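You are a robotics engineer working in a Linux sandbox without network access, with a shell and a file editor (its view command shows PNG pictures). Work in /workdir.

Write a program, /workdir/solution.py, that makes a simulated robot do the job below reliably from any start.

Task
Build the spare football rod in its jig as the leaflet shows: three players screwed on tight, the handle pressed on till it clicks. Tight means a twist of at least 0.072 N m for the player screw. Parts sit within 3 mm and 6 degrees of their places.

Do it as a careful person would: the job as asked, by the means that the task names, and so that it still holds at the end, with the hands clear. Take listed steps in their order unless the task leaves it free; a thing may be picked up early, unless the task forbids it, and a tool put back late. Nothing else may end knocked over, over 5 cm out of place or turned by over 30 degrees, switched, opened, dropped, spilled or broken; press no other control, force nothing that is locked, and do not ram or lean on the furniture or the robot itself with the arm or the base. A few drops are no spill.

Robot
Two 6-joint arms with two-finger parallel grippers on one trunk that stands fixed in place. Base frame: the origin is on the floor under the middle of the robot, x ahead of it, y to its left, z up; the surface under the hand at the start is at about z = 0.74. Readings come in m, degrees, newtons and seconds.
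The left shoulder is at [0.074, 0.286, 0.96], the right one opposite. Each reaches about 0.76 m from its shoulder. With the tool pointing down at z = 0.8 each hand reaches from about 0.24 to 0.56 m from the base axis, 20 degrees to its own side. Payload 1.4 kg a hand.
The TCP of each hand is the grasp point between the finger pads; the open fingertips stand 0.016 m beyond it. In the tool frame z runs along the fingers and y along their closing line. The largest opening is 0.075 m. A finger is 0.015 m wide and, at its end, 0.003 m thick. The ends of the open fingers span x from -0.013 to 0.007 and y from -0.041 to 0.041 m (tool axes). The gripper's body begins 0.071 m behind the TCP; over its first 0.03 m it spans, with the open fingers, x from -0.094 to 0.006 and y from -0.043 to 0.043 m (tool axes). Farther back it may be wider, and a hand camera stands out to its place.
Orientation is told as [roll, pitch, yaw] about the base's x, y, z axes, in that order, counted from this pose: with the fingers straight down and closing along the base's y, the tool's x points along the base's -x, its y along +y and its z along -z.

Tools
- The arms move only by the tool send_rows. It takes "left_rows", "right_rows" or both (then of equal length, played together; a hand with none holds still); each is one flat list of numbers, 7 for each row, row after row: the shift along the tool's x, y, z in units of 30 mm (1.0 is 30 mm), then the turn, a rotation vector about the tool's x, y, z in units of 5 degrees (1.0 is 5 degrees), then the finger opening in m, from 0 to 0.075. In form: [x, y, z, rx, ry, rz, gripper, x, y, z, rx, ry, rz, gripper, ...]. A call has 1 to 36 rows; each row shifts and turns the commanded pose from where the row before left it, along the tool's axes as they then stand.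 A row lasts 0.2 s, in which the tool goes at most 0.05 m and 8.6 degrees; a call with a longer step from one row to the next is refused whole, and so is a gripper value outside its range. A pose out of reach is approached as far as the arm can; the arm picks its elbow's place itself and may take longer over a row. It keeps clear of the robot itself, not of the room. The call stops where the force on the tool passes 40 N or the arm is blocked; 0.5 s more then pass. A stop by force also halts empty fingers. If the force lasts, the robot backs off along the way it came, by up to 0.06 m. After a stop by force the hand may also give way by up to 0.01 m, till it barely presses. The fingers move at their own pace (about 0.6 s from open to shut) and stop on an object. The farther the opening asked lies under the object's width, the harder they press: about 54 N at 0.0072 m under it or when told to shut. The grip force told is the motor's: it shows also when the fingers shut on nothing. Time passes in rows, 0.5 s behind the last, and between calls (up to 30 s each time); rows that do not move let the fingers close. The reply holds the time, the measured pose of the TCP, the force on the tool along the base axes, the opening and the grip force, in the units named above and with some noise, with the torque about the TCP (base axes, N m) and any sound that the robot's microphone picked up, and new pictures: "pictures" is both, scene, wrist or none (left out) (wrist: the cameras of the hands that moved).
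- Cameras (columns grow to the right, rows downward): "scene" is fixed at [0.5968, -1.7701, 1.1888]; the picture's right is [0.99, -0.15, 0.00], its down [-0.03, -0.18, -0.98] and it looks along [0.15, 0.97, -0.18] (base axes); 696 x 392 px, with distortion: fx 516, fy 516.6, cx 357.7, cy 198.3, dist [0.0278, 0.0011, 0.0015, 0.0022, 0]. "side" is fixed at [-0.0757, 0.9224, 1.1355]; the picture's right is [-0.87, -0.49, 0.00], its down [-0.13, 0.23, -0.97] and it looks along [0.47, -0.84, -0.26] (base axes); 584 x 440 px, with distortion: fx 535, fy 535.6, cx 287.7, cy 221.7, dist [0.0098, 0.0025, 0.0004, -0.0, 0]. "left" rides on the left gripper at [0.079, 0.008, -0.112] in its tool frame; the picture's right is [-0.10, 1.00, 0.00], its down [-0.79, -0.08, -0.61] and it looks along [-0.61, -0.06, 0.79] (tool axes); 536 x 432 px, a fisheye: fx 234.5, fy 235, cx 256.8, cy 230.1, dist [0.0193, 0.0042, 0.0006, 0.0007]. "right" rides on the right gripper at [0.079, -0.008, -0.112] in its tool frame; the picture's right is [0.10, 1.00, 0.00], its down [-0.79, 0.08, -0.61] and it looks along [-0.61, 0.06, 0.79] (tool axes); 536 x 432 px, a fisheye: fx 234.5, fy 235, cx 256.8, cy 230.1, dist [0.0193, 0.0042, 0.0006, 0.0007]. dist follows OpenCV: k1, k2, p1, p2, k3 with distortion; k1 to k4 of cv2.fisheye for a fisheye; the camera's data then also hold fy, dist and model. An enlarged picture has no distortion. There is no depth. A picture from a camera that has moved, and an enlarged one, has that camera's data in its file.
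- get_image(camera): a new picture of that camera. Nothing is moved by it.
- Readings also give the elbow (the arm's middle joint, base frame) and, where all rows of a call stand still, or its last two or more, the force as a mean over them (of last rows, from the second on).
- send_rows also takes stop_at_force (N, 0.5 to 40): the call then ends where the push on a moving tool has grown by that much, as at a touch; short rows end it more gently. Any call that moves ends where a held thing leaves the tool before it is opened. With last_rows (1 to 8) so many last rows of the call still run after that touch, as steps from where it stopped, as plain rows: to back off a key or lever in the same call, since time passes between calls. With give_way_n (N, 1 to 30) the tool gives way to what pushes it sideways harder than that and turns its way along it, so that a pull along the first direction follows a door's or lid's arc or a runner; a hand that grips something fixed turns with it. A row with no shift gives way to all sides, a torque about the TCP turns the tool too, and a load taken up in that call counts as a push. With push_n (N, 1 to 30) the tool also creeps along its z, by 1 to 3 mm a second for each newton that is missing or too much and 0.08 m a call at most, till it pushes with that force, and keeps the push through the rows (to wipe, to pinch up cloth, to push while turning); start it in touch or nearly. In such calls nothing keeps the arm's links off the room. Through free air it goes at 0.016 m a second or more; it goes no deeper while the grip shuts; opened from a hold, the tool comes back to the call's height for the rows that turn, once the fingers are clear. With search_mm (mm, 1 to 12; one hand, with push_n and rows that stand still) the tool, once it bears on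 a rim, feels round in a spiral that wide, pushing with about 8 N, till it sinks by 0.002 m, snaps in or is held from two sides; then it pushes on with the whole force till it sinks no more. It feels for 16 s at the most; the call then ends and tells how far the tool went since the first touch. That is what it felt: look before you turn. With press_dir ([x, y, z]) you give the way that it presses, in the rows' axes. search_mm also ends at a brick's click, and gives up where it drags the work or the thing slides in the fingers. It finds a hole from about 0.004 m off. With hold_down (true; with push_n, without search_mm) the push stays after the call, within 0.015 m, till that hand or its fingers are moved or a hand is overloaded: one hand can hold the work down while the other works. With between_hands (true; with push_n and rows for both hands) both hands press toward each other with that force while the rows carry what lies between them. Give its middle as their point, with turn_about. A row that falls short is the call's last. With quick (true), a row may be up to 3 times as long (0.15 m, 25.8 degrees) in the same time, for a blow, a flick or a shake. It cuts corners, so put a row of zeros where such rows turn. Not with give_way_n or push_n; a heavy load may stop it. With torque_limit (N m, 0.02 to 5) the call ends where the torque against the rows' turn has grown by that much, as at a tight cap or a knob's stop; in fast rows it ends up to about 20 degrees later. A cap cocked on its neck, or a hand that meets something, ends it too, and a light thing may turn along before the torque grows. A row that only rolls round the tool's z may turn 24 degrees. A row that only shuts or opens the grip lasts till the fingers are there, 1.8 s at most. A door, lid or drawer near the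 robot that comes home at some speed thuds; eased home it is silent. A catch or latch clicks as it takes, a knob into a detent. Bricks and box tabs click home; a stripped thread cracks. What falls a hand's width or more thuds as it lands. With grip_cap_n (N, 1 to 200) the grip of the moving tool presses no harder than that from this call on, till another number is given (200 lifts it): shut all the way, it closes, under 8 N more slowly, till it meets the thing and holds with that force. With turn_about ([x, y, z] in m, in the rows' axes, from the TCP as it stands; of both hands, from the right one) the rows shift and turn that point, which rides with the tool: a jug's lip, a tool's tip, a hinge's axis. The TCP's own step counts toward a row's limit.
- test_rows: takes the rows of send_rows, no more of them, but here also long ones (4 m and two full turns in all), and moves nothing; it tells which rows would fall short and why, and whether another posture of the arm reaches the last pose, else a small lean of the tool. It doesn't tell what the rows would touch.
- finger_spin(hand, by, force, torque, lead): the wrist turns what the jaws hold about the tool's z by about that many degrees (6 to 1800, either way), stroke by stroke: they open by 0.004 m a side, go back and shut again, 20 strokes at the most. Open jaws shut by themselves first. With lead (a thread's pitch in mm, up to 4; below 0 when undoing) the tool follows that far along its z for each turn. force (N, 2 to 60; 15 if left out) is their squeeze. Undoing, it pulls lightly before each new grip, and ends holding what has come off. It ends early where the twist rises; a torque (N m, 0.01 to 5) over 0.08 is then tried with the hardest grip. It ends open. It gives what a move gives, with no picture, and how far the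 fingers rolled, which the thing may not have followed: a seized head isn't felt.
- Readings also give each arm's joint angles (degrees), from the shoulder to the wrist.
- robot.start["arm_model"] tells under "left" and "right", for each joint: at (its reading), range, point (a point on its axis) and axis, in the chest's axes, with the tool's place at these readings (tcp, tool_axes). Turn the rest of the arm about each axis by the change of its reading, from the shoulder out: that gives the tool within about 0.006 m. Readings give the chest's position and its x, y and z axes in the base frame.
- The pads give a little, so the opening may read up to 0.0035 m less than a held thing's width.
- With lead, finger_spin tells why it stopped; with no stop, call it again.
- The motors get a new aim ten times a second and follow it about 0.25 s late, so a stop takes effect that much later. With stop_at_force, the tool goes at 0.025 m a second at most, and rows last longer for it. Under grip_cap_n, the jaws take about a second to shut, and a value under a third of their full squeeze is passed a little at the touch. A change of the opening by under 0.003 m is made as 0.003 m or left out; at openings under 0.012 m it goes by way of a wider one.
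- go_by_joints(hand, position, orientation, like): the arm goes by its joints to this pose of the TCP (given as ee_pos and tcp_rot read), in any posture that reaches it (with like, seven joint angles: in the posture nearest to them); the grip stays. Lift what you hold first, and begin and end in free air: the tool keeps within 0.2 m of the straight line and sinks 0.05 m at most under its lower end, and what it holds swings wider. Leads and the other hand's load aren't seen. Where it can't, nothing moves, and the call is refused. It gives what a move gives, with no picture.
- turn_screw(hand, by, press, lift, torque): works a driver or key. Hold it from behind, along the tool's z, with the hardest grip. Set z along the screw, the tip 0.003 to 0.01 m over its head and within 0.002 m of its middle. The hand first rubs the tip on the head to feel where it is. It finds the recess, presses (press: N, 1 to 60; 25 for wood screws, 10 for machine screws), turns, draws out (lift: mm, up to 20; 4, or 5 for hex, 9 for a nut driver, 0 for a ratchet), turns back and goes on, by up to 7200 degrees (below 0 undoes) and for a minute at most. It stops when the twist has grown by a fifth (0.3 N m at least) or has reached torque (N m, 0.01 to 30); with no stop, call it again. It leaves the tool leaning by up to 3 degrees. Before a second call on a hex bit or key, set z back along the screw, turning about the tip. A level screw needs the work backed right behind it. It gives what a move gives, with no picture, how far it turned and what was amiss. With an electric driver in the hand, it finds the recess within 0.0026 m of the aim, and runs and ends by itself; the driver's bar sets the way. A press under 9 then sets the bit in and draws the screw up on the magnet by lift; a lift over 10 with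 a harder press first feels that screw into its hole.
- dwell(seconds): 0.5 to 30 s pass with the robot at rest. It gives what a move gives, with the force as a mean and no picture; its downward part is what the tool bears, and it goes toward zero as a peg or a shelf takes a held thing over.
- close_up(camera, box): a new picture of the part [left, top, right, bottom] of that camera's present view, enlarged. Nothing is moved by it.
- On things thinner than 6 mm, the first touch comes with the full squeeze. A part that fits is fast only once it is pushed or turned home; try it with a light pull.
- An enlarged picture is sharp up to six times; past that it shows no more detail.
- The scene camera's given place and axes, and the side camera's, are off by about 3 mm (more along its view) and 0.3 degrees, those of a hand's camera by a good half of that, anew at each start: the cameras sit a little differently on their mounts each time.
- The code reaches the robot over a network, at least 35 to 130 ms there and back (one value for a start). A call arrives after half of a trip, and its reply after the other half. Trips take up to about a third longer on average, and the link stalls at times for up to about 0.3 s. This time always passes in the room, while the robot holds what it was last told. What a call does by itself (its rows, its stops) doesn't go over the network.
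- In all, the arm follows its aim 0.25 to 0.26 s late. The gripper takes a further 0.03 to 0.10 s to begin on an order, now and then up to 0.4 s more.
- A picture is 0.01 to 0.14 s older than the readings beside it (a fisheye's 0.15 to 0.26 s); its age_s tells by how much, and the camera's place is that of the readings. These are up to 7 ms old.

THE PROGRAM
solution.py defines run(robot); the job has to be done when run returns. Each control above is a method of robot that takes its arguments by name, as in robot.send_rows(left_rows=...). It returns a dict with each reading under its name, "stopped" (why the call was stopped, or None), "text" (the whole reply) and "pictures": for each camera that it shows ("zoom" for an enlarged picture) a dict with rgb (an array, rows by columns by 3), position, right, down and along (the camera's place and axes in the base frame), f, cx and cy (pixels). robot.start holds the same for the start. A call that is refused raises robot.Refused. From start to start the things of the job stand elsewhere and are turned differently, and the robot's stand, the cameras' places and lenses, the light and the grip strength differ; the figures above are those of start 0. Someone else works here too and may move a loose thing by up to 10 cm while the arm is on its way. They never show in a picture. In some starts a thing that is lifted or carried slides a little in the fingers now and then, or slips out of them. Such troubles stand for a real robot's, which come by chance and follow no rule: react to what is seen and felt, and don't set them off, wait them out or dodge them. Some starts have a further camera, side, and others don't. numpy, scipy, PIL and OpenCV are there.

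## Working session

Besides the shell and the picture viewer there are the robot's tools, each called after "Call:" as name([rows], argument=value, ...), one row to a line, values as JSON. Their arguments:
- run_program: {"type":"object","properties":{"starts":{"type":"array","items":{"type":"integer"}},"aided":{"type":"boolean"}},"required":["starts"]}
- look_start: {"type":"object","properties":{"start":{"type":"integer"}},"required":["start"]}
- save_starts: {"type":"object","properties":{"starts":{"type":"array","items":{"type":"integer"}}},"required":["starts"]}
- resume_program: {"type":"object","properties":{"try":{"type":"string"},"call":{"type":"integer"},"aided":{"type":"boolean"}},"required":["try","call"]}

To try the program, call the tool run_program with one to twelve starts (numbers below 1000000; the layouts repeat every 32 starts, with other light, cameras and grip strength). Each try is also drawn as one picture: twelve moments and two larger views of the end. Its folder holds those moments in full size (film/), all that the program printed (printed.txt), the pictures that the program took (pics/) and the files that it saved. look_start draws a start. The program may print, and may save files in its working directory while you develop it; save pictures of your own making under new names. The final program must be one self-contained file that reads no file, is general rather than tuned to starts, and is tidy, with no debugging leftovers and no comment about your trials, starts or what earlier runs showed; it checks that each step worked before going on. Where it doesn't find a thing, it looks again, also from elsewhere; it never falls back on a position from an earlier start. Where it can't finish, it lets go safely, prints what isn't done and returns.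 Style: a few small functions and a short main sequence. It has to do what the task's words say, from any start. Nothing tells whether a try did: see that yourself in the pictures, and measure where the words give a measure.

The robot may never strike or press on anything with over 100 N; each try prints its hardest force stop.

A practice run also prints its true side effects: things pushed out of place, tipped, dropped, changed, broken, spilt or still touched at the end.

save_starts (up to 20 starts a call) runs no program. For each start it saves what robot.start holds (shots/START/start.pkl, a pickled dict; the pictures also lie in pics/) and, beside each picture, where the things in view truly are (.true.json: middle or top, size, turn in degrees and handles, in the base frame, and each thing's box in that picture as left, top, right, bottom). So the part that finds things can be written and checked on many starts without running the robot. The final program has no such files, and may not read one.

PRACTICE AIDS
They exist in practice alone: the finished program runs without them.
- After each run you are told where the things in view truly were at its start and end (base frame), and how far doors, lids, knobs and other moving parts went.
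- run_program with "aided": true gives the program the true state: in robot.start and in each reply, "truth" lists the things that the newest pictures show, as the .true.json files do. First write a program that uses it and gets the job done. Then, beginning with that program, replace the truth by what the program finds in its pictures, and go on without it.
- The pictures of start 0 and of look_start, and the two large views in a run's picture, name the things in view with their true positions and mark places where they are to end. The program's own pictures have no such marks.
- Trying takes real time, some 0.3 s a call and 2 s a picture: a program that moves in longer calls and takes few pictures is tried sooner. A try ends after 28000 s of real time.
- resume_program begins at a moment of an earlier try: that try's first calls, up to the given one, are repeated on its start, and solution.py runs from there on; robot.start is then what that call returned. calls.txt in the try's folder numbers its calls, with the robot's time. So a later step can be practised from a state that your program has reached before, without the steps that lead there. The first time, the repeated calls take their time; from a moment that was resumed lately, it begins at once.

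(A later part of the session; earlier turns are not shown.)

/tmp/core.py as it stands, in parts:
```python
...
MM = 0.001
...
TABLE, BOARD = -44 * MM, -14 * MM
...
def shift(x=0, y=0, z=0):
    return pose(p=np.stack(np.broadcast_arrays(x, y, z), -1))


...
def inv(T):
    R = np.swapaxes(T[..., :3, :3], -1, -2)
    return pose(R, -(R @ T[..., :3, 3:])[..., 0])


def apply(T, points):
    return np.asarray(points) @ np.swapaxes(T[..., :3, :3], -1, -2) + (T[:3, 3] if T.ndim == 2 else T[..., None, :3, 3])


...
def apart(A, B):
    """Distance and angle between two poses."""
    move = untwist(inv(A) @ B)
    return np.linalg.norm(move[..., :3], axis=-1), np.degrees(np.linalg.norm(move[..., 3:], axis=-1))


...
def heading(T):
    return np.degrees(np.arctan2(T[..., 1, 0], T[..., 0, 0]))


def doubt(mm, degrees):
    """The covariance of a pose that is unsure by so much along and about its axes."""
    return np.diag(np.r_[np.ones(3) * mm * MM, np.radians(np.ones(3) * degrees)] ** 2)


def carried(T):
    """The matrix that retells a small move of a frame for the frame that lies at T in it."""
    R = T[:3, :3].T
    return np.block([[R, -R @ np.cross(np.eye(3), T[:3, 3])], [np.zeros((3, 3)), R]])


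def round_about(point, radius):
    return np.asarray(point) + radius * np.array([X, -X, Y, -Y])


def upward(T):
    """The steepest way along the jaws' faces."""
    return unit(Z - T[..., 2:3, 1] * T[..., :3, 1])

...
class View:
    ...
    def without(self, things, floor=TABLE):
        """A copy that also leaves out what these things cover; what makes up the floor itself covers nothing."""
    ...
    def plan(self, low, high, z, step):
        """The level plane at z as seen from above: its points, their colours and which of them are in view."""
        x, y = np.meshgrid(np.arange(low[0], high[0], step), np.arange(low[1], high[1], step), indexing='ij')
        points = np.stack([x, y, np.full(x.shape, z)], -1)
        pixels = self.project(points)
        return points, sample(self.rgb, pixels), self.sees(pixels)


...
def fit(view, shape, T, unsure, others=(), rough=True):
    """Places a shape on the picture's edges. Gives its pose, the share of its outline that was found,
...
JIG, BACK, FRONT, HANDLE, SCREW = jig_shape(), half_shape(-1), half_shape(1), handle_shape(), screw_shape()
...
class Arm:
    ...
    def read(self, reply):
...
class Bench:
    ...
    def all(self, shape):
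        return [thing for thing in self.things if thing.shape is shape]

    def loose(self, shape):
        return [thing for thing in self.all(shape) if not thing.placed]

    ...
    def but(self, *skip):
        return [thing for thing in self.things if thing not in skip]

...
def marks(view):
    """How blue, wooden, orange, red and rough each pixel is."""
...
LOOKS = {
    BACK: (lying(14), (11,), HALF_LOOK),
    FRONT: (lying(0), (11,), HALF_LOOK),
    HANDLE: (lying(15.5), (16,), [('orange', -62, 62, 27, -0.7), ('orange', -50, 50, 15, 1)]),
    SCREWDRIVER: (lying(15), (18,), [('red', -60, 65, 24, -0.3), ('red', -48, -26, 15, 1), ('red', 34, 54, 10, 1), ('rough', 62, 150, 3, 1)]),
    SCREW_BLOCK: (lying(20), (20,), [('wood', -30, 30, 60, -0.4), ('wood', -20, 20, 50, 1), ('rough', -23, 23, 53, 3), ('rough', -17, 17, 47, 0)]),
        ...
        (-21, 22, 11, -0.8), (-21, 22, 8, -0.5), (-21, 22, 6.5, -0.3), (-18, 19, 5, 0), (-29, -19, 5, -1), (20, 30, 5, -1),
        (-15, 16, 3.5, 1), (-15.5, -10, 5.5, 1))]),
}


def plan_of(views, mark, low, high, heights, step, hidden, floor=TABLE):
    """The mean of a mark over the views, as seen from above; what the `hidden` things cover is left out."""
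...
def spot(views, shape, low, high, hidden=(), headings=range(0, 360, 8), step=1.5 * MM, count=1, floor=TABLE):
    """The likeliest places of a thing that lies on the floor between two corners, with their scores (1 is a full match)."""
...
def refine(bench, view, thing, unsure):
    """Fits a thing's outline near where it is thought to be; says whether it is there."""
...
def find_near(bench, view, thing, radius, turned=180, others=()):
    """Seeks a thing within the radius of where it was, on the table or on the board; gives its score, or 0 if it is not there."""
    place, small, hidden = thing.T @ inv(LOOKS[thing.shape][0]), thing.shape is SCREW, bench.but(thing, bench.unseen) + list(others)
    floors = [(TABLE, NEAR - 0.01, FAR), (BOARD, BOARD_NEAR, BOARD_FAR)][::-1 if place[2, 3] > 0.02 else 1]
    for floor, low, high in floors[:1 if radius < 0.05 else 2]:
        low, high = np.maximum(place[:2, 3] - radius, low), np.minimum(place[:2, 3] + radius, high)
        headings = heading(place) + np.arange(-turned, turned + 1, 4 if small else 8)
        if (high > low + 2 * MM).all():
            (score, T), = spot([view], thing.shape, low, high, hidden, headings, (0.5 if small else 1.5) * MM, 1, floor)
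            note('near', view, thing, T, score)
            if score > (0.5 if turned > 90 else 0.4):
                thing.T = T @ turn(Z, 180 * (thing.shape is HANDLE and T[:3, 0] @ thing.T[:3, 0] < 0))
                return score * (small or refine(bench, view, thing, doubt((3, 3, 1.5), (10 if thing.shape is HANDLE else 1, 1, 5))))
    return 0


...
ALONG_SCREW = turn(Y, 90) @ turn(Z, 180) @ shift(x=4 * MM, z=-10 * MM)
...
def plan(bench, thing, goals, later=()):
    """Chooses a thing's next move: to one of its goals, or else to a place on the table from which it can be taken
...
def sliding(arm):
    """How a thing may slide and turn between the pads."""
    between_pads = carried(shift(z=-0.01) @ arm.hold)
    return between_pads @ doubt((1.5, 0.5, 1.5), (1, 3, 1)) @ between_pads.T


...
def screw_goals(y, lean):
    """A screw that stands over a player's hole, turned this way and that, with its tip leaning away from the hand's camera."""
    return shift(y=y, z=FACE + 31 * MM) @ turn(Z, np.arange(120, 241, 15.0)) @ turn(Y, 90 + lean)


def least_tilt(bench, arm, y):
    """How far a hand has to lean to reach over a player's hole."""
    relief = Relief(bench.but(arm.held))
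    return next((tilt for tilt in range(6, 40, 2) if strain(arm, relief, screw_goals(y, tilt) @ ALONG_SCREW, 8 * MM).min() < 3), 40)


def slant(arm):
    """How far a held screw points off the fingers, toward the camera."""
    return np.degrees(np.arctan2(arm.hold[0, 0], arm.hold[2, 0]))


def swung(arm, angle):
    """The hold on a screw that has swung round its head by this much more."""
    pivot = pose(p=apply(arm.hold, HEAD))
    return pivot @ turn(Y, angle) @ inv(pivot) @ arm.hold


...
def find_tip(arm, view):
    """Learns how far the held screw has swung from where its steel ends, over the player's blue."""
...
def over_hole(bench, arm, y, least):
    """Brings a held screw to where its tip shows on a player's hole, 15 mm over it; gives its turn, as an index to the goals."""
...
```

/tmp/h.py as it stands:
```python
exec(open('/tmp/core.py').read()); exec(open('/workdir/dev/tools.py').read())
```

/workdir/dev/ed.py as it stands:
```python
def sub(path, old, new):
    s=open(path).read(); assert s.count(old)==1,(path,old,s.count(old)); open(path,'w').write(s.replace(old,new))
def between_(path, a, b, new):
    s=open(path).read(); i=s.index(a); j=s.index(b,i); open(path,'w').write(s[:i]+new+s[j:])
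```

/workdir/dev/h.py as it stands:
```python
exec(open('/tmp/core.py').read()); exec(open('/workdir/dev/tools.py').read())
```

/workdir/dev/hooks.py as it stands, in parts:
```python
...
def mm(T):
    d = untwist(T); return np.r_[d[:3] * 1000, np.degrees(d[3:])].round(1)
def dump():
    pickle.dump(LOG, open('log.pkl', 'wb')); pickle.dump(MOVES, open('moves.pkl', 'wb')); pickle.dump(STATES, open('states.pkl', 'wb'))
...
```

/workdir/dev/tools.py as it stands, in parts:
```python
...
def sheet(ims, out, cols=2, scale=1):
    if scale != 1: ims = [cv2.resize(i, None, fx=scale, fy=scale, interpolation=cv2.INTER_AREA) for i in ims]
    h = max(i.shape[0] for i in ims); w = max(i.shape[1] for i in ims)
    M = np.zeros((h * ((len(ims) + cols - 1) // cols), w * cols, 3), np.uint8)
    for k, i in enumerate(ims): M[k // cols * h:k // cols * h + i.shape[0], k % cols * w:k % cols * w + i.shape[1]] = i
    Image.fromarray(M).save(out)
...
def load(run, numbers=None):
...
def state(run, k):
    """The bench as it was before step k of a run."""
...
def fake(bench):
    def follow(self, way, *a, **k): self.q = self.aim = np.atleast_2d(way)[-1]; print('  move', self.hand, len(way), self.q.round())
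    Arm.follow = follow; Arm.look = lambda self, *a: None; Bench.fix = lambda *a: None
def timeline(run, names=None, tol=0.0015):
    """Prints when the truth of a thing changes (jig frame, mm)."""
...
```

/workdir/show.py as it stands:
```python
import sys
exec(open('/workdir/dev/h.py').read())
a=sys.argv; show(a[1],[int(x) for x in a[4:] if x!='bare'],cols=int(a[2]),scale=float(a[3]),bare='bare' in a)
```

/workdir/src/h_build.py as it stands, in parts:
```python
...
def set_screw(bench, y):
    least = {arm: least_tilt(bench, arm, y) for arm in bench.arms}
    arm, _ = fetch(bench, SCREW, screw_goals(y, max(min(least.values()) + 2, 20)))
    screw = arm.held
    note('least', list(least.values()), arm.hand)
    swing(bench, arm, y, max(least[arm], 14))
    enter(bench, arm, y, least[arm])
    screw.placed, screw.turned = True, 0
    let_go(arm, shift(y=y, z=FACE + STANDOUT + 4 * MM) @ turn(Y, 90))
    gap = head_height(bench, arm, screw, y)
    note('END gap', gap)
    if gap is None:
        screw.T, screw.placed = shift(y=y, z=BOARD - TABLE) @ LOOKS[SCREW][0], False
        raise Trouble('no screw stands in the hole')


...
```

```bash
cd /workdir && python3 show.py 038_start5 4 0.7 55 56 57 69 && python3 - <<'EOF'
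exec(open('/workdir/dev/h.py').read())
timeline('038_start5', ['player screw'])
EOF
```

```text
v0 [1] player screw [-147. -438.  -41.] 120.0 {'tilt': 85, 'foot_top_z': [0.736, 0.75]}
v0 [1] player screw [ -13. -259.  -41.] -110.0 {'tilt': 85, 'foot_top_z': [0.736, 0.75]}
v0 [1] player screw [ -71. -409.  -41.] 177.0 {'tilt': 85, 'foot_top_z': [0.736, 0.75]}
v30 [93] player screw [-134. -372.  -41.] -10.0 {'tilt': 85, 'foot_top_z': [0.736, 0.75]}
v70 [270] player screw [-167. -350.  -41.] 87.0 {'tilt': 85, 'foot_top_z': [0.736, 0.75]}
v120 [527] player screw [-138. -262.  -41.] -31.0 {'tilt': 85, 'foot_top_z': [0.736, 0.75]}
v123 [546] player screw [ 66. 161.  30.] 75.0 {'tilt': 17, 'foot_top_z': [0.798, 0.83]}
v124 [565] player screw [  1. 189.  42.] 74.0 {'tilt': 4, 'foot_top_z': [0.81, 0.842]}
v125 [567] player screw [  0. 188.  32.] 74.0 {'tilt': 0, 'foot_top_z': [0.801, 0.832]}
v126 [569] player screw [  1. 192.  29.] 74.0 {'tilt': 1, 'foot_top_z': [0.798, 0.829]}
v127 [572] player screw [ -1. 193.  29.] 74.0 {'tilt': 0, 'foot_top_z': [0.798, 0.829]}
v128 [577] player screw [ -1. 190.  10.] 74.0 {'tilt': 1, 'foot_top_z': [0.778, 0.809]}
v129 [581] player screw [  0. 190.   7.] 75.0 {'tilt': 0, 'foot_top_z': [0.775, 0.806]}
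v133 [607] player screw [-142. -321.  -41.] 103.0 {'tilt': 85, 'foot_top_z': [0.736, 0.75]}
v136 [628] player screw [  68. -156.   27.] -164.0 {'tilt': 16, 'foot_top_z': [0.794, 0.827]}
v137 [645] player screw [  -2. -191.   40.] -164.0 {'tilt': 0, 'foot_top_z': [0.808, 0.839]}
v138 [647] player screw [  -1. -189.   34.] -164.0 {'tilt': 1, 'foot_top_z': [0.802, 0.833]}
v139 [651] player screw [  -1. -189.   12.] -164.0 {'tilt': 1, 'foot_top_z': [0.781, 0.812]}
v140 [655] player screw [   0. -190.    7.] -164.0 {'tilt': 0, 'foot_top_z': [0.775, 0.806]}
v165 [752] player screw [ 64. -37.  23.] -164.0 {'tilt': 28, 'foot_top_z': [0.791, 0.823]}
v166 [773] player screw [-1. -0. 41.] -164.0 {'tilt': 9, 'foot_top_z': [0.809, 0.842]}
v167 [775] player screw [-1.  1. 30.] -163.0 {'tilt': 9, 'foot_top_z': [0.798, 0.83]}
v168 [777] player screw [ 3. -1. 29.] -163.0 {'tilt': 11, 'foot_top_z': [0.797, 0.83]}
v169 [782] player screw [-1. -0. 13.] -163.0 {'tilt': 10, 'foot_top_z': [0.78, 0.813]}
v170 [786] player screw [ 0. -0.  7.] -127.0 {'tilt': 0, 'foot_top_z': [0.775, 0.806]}
v175 [820] player screw [  0. 190.   5.] -165.0 {'tilt': 0, 'foot_top_z': [0.774, 0.805]}
v181 [870] player screw [  0. 190.   3.] 18.0 {'tilt': 0, 'foot_top_z': [0.772, 0.803]}
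v192 [977] player screw [   0. -190.    5.] -43.0 {'tilt': 0, 'foot_top_z': [0.774, 0.805]}
v198 [1023] player screw [   0. -190.    3.] 140.0 {'tilt': 0, 'foot_top_z': [0.772, 0.803]}
v207 [1106] player screw [ 0. -0.  5.] -6.0 {'tilt': 0, 'foot_top_z': [0.774, 0.805]}
v213 [1156] player screw [ 0. -0.  3.] 175.0 {'tilt': 0, 'foot_top_z': [0.772, 0.803]}
```

View /tmp/a.png

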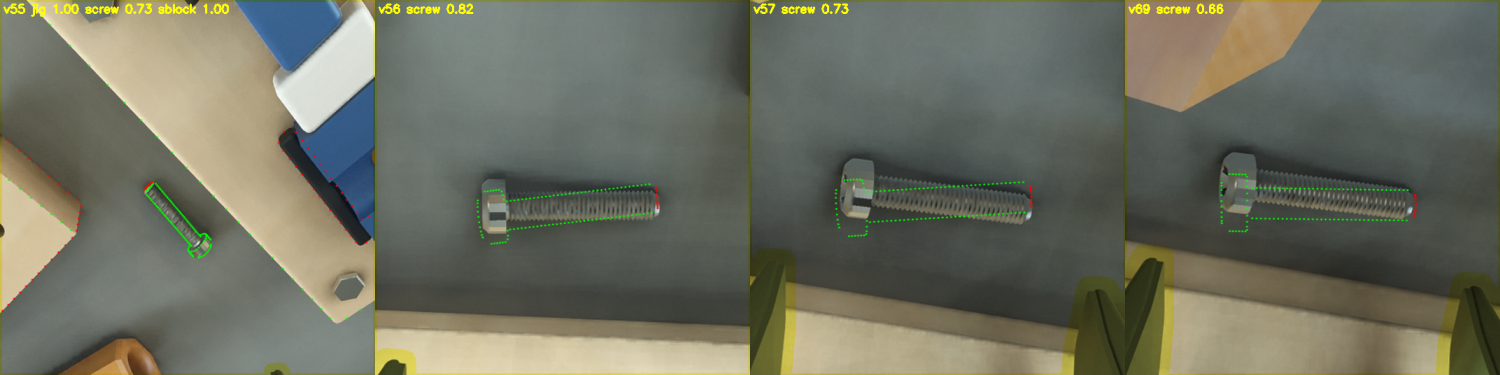

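```bash
cd /workdir && cat > /tmp/t.py <<'EOF'
exec(open('/workdir/dev/h.py').read())
ims = []
L = load('038_start5', [56, 57, 60, 69]); b = state('038_start5', 5)
for k in (56, 57, 60, 69):
    r = L[k]; v = r['view']; tag, name, eye, T0, T, share = r['items'][-1]; v.eye = eye
    thing = min(b.all(SCREW), key=lambda t: apart(t.T, T0)[0]); c = apply(T, 15 * MM * X)[:2]
    p = plan_of([v], 'rough', c - 0.035, c + 0.035, (3.5,), 0.2 * MM, b.but(thing))
    ims.append(np.dstack([(p * 255).astype(np.uint8)] * 3))
    ims.append(cv2.resize(np.dstack([(v.marks['rough'] * 255).astype(np.uint8)] * 2 + [v.without(b.but(thing)).free * 120]), (350, 350)))
sheet(ims[::2] + ims[1::2], '/tmp/a.png', 4)
EOF
python3 /tmp/t.py
```

```text
(no output)
```

View /tmp/a.png

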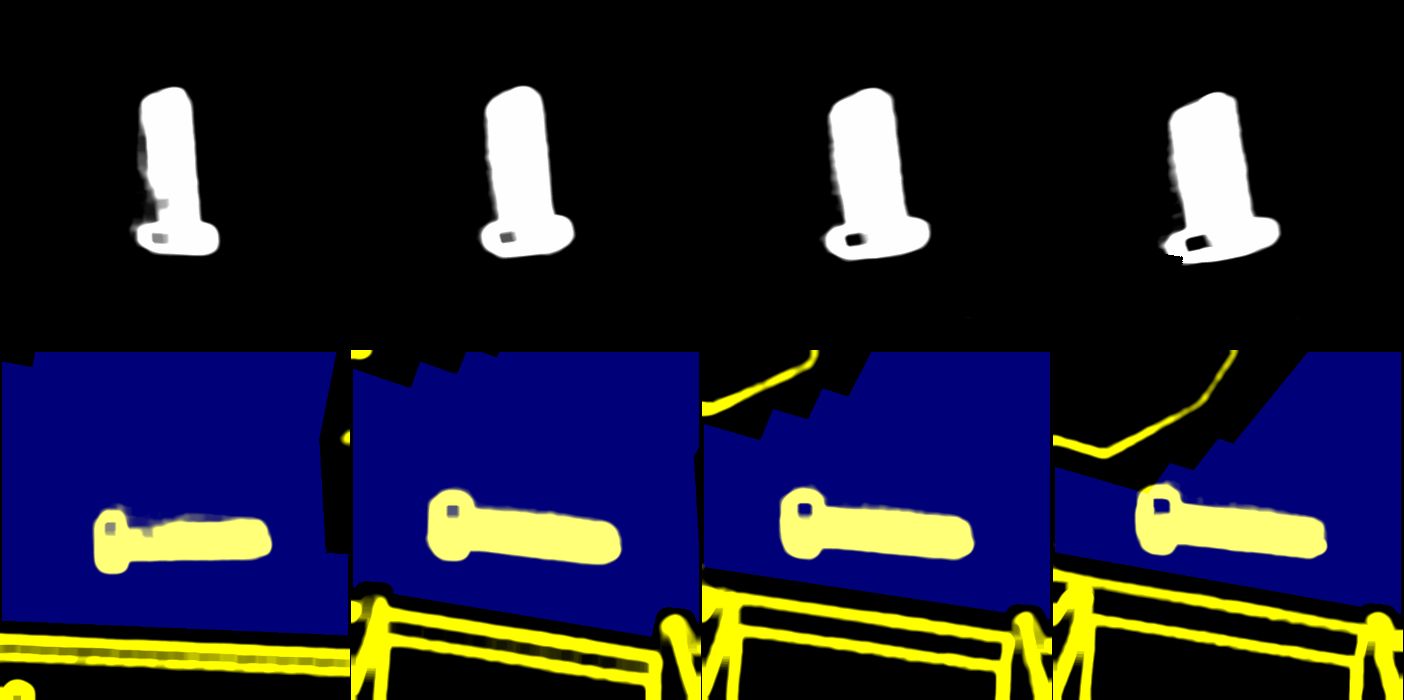

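```bash
cd /workdir && cat > dev/t_near2.py <<'EOF'
exec(open('/workdir/dev/h.py').read())
res = []
for s in sys.argv[2:]:
    run = s if '_' in s else '038_start' + s
    L0 = pickle.load(open(f'/workdir/runs/{run}/log.pkl', 'rb'))
    ST = {k: pickle.loads(v)['n'] for k, v in pickle.load(open(f'/workdir/runs/{run}/states.pkl', 'rb')).items()}
    ks = [k for k, r in enumerate(L0) if any(it[0] == 'near' and it[1] == 'screw' and it[5] > 0.45 for it in r['items']) and r['n'] > ST[2]]
    L = load(run, ks)
    o = next(np.array(t['centre'][:2]) + (.06, .33) for r in L0 for t in r.get('truth') or [] if t['name'] == 'screw block')
    for k in ks:
        r = L[k]; v = r['view']
        tag, name, eye, T0, T, share = [it for it in r['items'] if it[0] == 'near' and it[1] == 'screw'][-1]
        b = state(run, max((kk for kk in ST if ST[kk] <= r['n']), key=ST.get))
        v.eye = eye; thing = min(b.all(SCREW), key=lambda t: apart(t.T, T0)[0])
        tr = min((t for t in r['truth'] if t['name'] == 'player screw' and 'centre' in t), key=lambda t: np.linalg.norm(np.array(t['centre'][:2]) - o - apply(T, 15 * MM * X)[:2]), default=None)
        if tr is None: continue
        thing.T = T; (score, T1), = spot([v], SCREW, (T @ inv(LOOKS[SCREW][0]))[:2, 3] - 0.008, (T @ inv(LOOKS[SCREW][0]))[:2, 3] + 0.008, b.but(thing), heading(T) + np.arange(-24, 25, 4), 0.5 * MM)
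        f = lambda T: (heading(T) - tr['yaw'] + 90) % 180 - 90
        if not 50 < abs(f(T1)) < 80: continue
        mid = carried(shift(x=-0.015))
        T2, sh, _ = fit(v, SCREW, T1, mid @ doubt((1, 1.2, 0.1), (0.1, 0.1, 6)) @ mid.T, b.but(thing))
        res.append((run, k, score, sh, abs(f(T1)) - 71, abs(f(T2)) - 71, mm(inv(T1) @ T2), (eye[2, 3] - TABLE) * 1000, v.lens['f'], T1, T2, v))
pickle.dump([r[:-1] + (dict(rgb=r[-1].lens, eye=r[-1].eye),) for r in res], open(sys.argv[1], 'wb'))
EOF
(python3 dev/t_near2.py /tmp/n1.pkl 2 5 6 7 8 9 &) ; python3 dev/t_near2.py /tmp/n2.pkl 10 11 32 33 35 36; sleep 6; python3 - <<'EOF'
import pickle, numpy as np
np.set_printoptions(precision=1, suppress=True, linewidth=200)
R = pickle.load(open('/tmp/n1.pkl', 'rb')) + pickle.load(open('/tmp/n2.pkl', 'rb'))
for lo, hi in ((0, .5), (.5, .6), (.6, .7), (.7, .8), (.8, 1.01)):
    for near in (0, 1):
        S = [r for r in R if lo <= r[3] < hi and (r[7] < 170) == near]
        if S: print(lo, 'near' if near else 'far ', len(S), 'spot rms %.1f max %.1f' % (np.sqrt(np.mean([r[4]**2 for r in S])), max(abs(r[4]) for r in S)), 'fit rms %.1f max %.1f' % (np.sqrt(np.mean([r[5]**2 for r in S])), max(abs(r[5]) for r in S)), 'moved mean', np.mean([r[6][:2] for r in S], 0), 'max', np.max([np.abs(r[6][:2]) for r in S], 0))
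for r in R:
    if abs(r[5]) > 4 or abs(r[4]) > 6 or np.abs(r[6][:2]).max() > 2: print(r[0], r[1], '%.2f %.2f %.0f %.0f' % r[2:6], r[6], round(r[7]))
EOF
```

```text
0 far  13 spot rms 1.1 max 2.0 fit rms 1.7 max 4.5 moved mean [ 0.1 -0.5] max [0.9 1.8]
0 near 5 spot rms 1.3 max 2.0 fit rms 1.3 max 2.3 moved mean [ 0.7 -0.1] max [1.4 0.5]
0.5 far  15 spot rms 1.2 max 2.0 fit rms 1.2 max 2.3 moved mean [ 0.4 -0.3] max [1.2 1.2]
0.5 near 18 spot rms 2.2 max 7.0 fit rms 1.2 max 2.2 moved mean [ 0.3 -0.1] max [2.2 1.7]
0.6 far  32 spot rms 1.9 max 7.0 fit rms 1.5 max 5.2 moved mean [ 0.3 -0.2] max [1.4 1.8]
0.6 near 30 spot rms 2.2 max 6.0 fit rms 0.9 max 2.9 moved mean [ 0.6 -0. ] max [2.3 2. ]
0.7 far  36 spot rms 1.5 max 3.0 fit rms 1.0 max 2.7 moved mean [ 0.3 -0.2] max [1.4 1.7]
0.7 near 24 spot rms 1.9 max 4.0 fit rms 0.6 max 1.6 moved mean [0.7 0. ] max [3.1 0.9]
0.8 far  15 spot rms 2.0 max 4.0 fit rms 0.9 max 2.0 moved mean [ 0.3 -0.3] max [1.1 1.4]
0.8 near 15 spot rms 8.9 max 17.0 fit rms 0.4 max 0.8 moved mean [0.8 1.8] max [1.6 5.4]
038_start5 56 0.92 0.80 -9 -0 [ 0.7  2.3 -0.  -0.  -0.  -8.6] 126
038_start5 57 0.84 0.86 -9 -0 [ 0.8  2.5  0.1 -0.   0.1 -8.5] 105
038_start5 59 0.87 0.87 -9 -0 [ 0.4  2.6 -0.1 -0.   0.1 -8.8] 111
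038_start5 60 0.77 0.89 -17 -1 [  0.8   5.4  -0.   -0.    0.  -16.2] 91
038_start5 62 0.90 0.84 -9 0 [ 0.4  2.4 -0.1 -0.   0.1 -9.1] 123
038_start5 63 0.83 0.87 -9 -0 [ 0.9  2.5  0.1 -0.   0.1 -8.7] 102
038_start5 65 0.91 0.91 -9 0 [ 0.6  2.4 -0.  -0.   0.1 -9.1] 123
038_start5 66 0.83 0.85 -9 -0 [ 0.8  2.8  0.  -0.   0.1 -8.7] 102
038_start5 68 0.81 0.91 -17 -0 [  1.2   5.2  -0.1  -0.    0.1 -16.6] 100
038_start6 161 0.78 0.68 7 5 [ 0.6 -0.4 -0.  -0.  -0.   1.8] 174
038_start7 123 0.88 0.45 1 5 [ 0.2 -1.1  0.   0.   0.   3.5] 222
038_start7 134 0.58 0.58 -2 -1 [ 2.2  0.7  0.1  0.   0.  -1.3] 70
038_start11 120 0.72 0.61 -2 -1 [ 2.3  0.3 -0.   0.  -0.  -1.2] 102
038_start33 110 0.62 0.71 -0 0 [ 3.1 -0.5  0.  -0.  -0.   0.2] 106
038_start36 98 0.95 0.55 7 2 [-0.  -1.7 -0.   0.   0.   5. ] 124
```

```bash
cd /workdir && python3 - <<'EOF'
exec(open('/workdir/dev/ed.py').read())
between_('src/a_geometry.py', 'def doubt(', 'def round_about(', '''def carried(T):
    """The matrix that retells a small move of a frame for the frame that lies at T in it."""
    R = T[:3, :3].T
    return np.block([[R, -R @ np.cross(np.eye(3), T[:3, 3])], [np.zeros((3, 3)), R]])


def doubt(mm, degrees, T=np.eye(4)):
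    """The covariance of a pose that lies at T in a frame that is unsure by so much along and about its axes."""
    spread = carried(T) * np.r_[np.ones(3) * mm * MM, np.radians(np.ones(3) * degrees)]
    return spread @ spread.T


''')
sub('src/g_carry.py', """    between_pads = carried(shift(z=-0.01) @ arm.hold)
    return between_pads @ doubt((1.5, 0.5, 1.5), (1, 3, 1)) @ between_pads.T
""", """    return doubt((1.5, 0.5, 1.5), (1, 3, 1), shift(z=-0.01) @ arm.hold)
""")
sub('src/f_find.py', """                return score * (small or refine(bench, view, thing, doubt((3, 3, 1.5), (10 if thing.shape is HANDLE else 1, 1, 5))))
""", """                return score * (refine(bench, view, thing, ROUGHLY[thing.shape]) or small)
""")
sub('src/f_find.py', """        (-15, 16, 3.5, 1), (-15.5, -10, 5.5, 1))]),
}
""", """        (-15, 16, 3.5, 1), (-15.5, -10, 5.5, 1))]),
}
ROUGHLY = {BACK: doubt((3, 3, 1.5), (1, 1, 5)), FRONT: doubt((3, 3, 1.5), (1, 1, 5)), HANDLE: doubt((3, 3, 1.5), (10, 1, 5)),
           SCREW: doubt((1, 1.2, 0.1), (0.1, 0.1, 6), shift(x=-15 * MM))}
""")
EOF
./build.sh dev/hooks.py && cat > /tmp/t.py <<'EOF'
exec(open('/workdir/dev/h.py').read())
print(np.diag(doubt((1,2,3),(4,5,6)))**.5)
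L = load('038_start5', [60, 69]); b = state('038_start5', 5)
for k in (60, 69):
    r = L[k]; v = r['view']; tag, name, eye, T0, T, share = r['items'][-1]; v.eye = eye
    thing = min(b.all(SCREW), key=lambda t: apart(t.T, T0)[0]); thing.T = T0
    print(find_near(b, v, thing, 0.012, 24), heading(thing.T))
# find_tip on a stored view
L = load('038_start6', [116]); r = L[116]; b = state('038_start6', 10); a = b.arms[0]
tag, name, eye, T0, T, share = [it for it in r['items'] if it[1] == 'screw'][-1]
class A: pass
a = A(); a.tool = r['tool']; a.hold = inv(r['tool']) @ r['eye'] @ inv(eye) @ T; a.carry = lambda: None
print(slant(a)); find_tip(a, r['view']); print(slant(a))
b = state('038_start32', 12); fake(b)
for arm in b.arms:
    least = least_tilt(b, arm, 0)
    arm.held = b.loose(SCREW)[0]; arm.hold = inv(ALONG_SCREW); arm.hold = swung(arm, 15); arm.width = 0.0076; print(least, slant(arm))
    arm.q = np.array([55 * arm.side, 0, 105, 75, 0, 0.0]); arm.parked = True
    print(over_hole(b, arm, 0, least)); arm.held = None
print(plan(b, b.loose(SCREW)[0], screw_goals(0, 20)))
EOF
python3 /tmp/t.py; python3 -m pyflakes /tmp/core.py 2>/dev/null | grep -v "note\|'mm'\|place_text" | head
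```

```text
[0.001 0.002 0.003 0.07  0.087 0.105]
0.7743686 179.72181960233956
0.72676116 179.9418149875732
23.702234437195145
14.702234437195147
14 14.999999999999993
  move right 26 [-55.   0. 105.  75.   0.   0.]
  move left 30 [-31.  50.  61.  55.   4. -16.]
3
22 14.999999999999993
  move left 30 [ 55.   0. 105.  75.   0.   0.]
  move right 34 [40. 51. 60. 45. -5.  7.]
6
(np.float64(10.516295660817606), <__main__.Arm object at 0x7f1914ce1010>, np.int64(636), array([[ 0.864, -0.5  ,  0.066, -0.153],
       [ 0.499,  0.866,  0.038, -0.147],
       [-0.076,  0.   ,  0.997, -0.039],
       [ 0.   ,  0.   ,  0.   ,  1.   ]]), False)
```

```bash
cd /workdir && sed -i 's/max(min(least.values()) + 2, 20)/max(min(least.values()) + 2, 24)/' src/h_build.py && ./build.sh dev/hooks.py && rm -rf dev/src_v5 && cp -r src dev/src_v5
```

```text
(no output)
```

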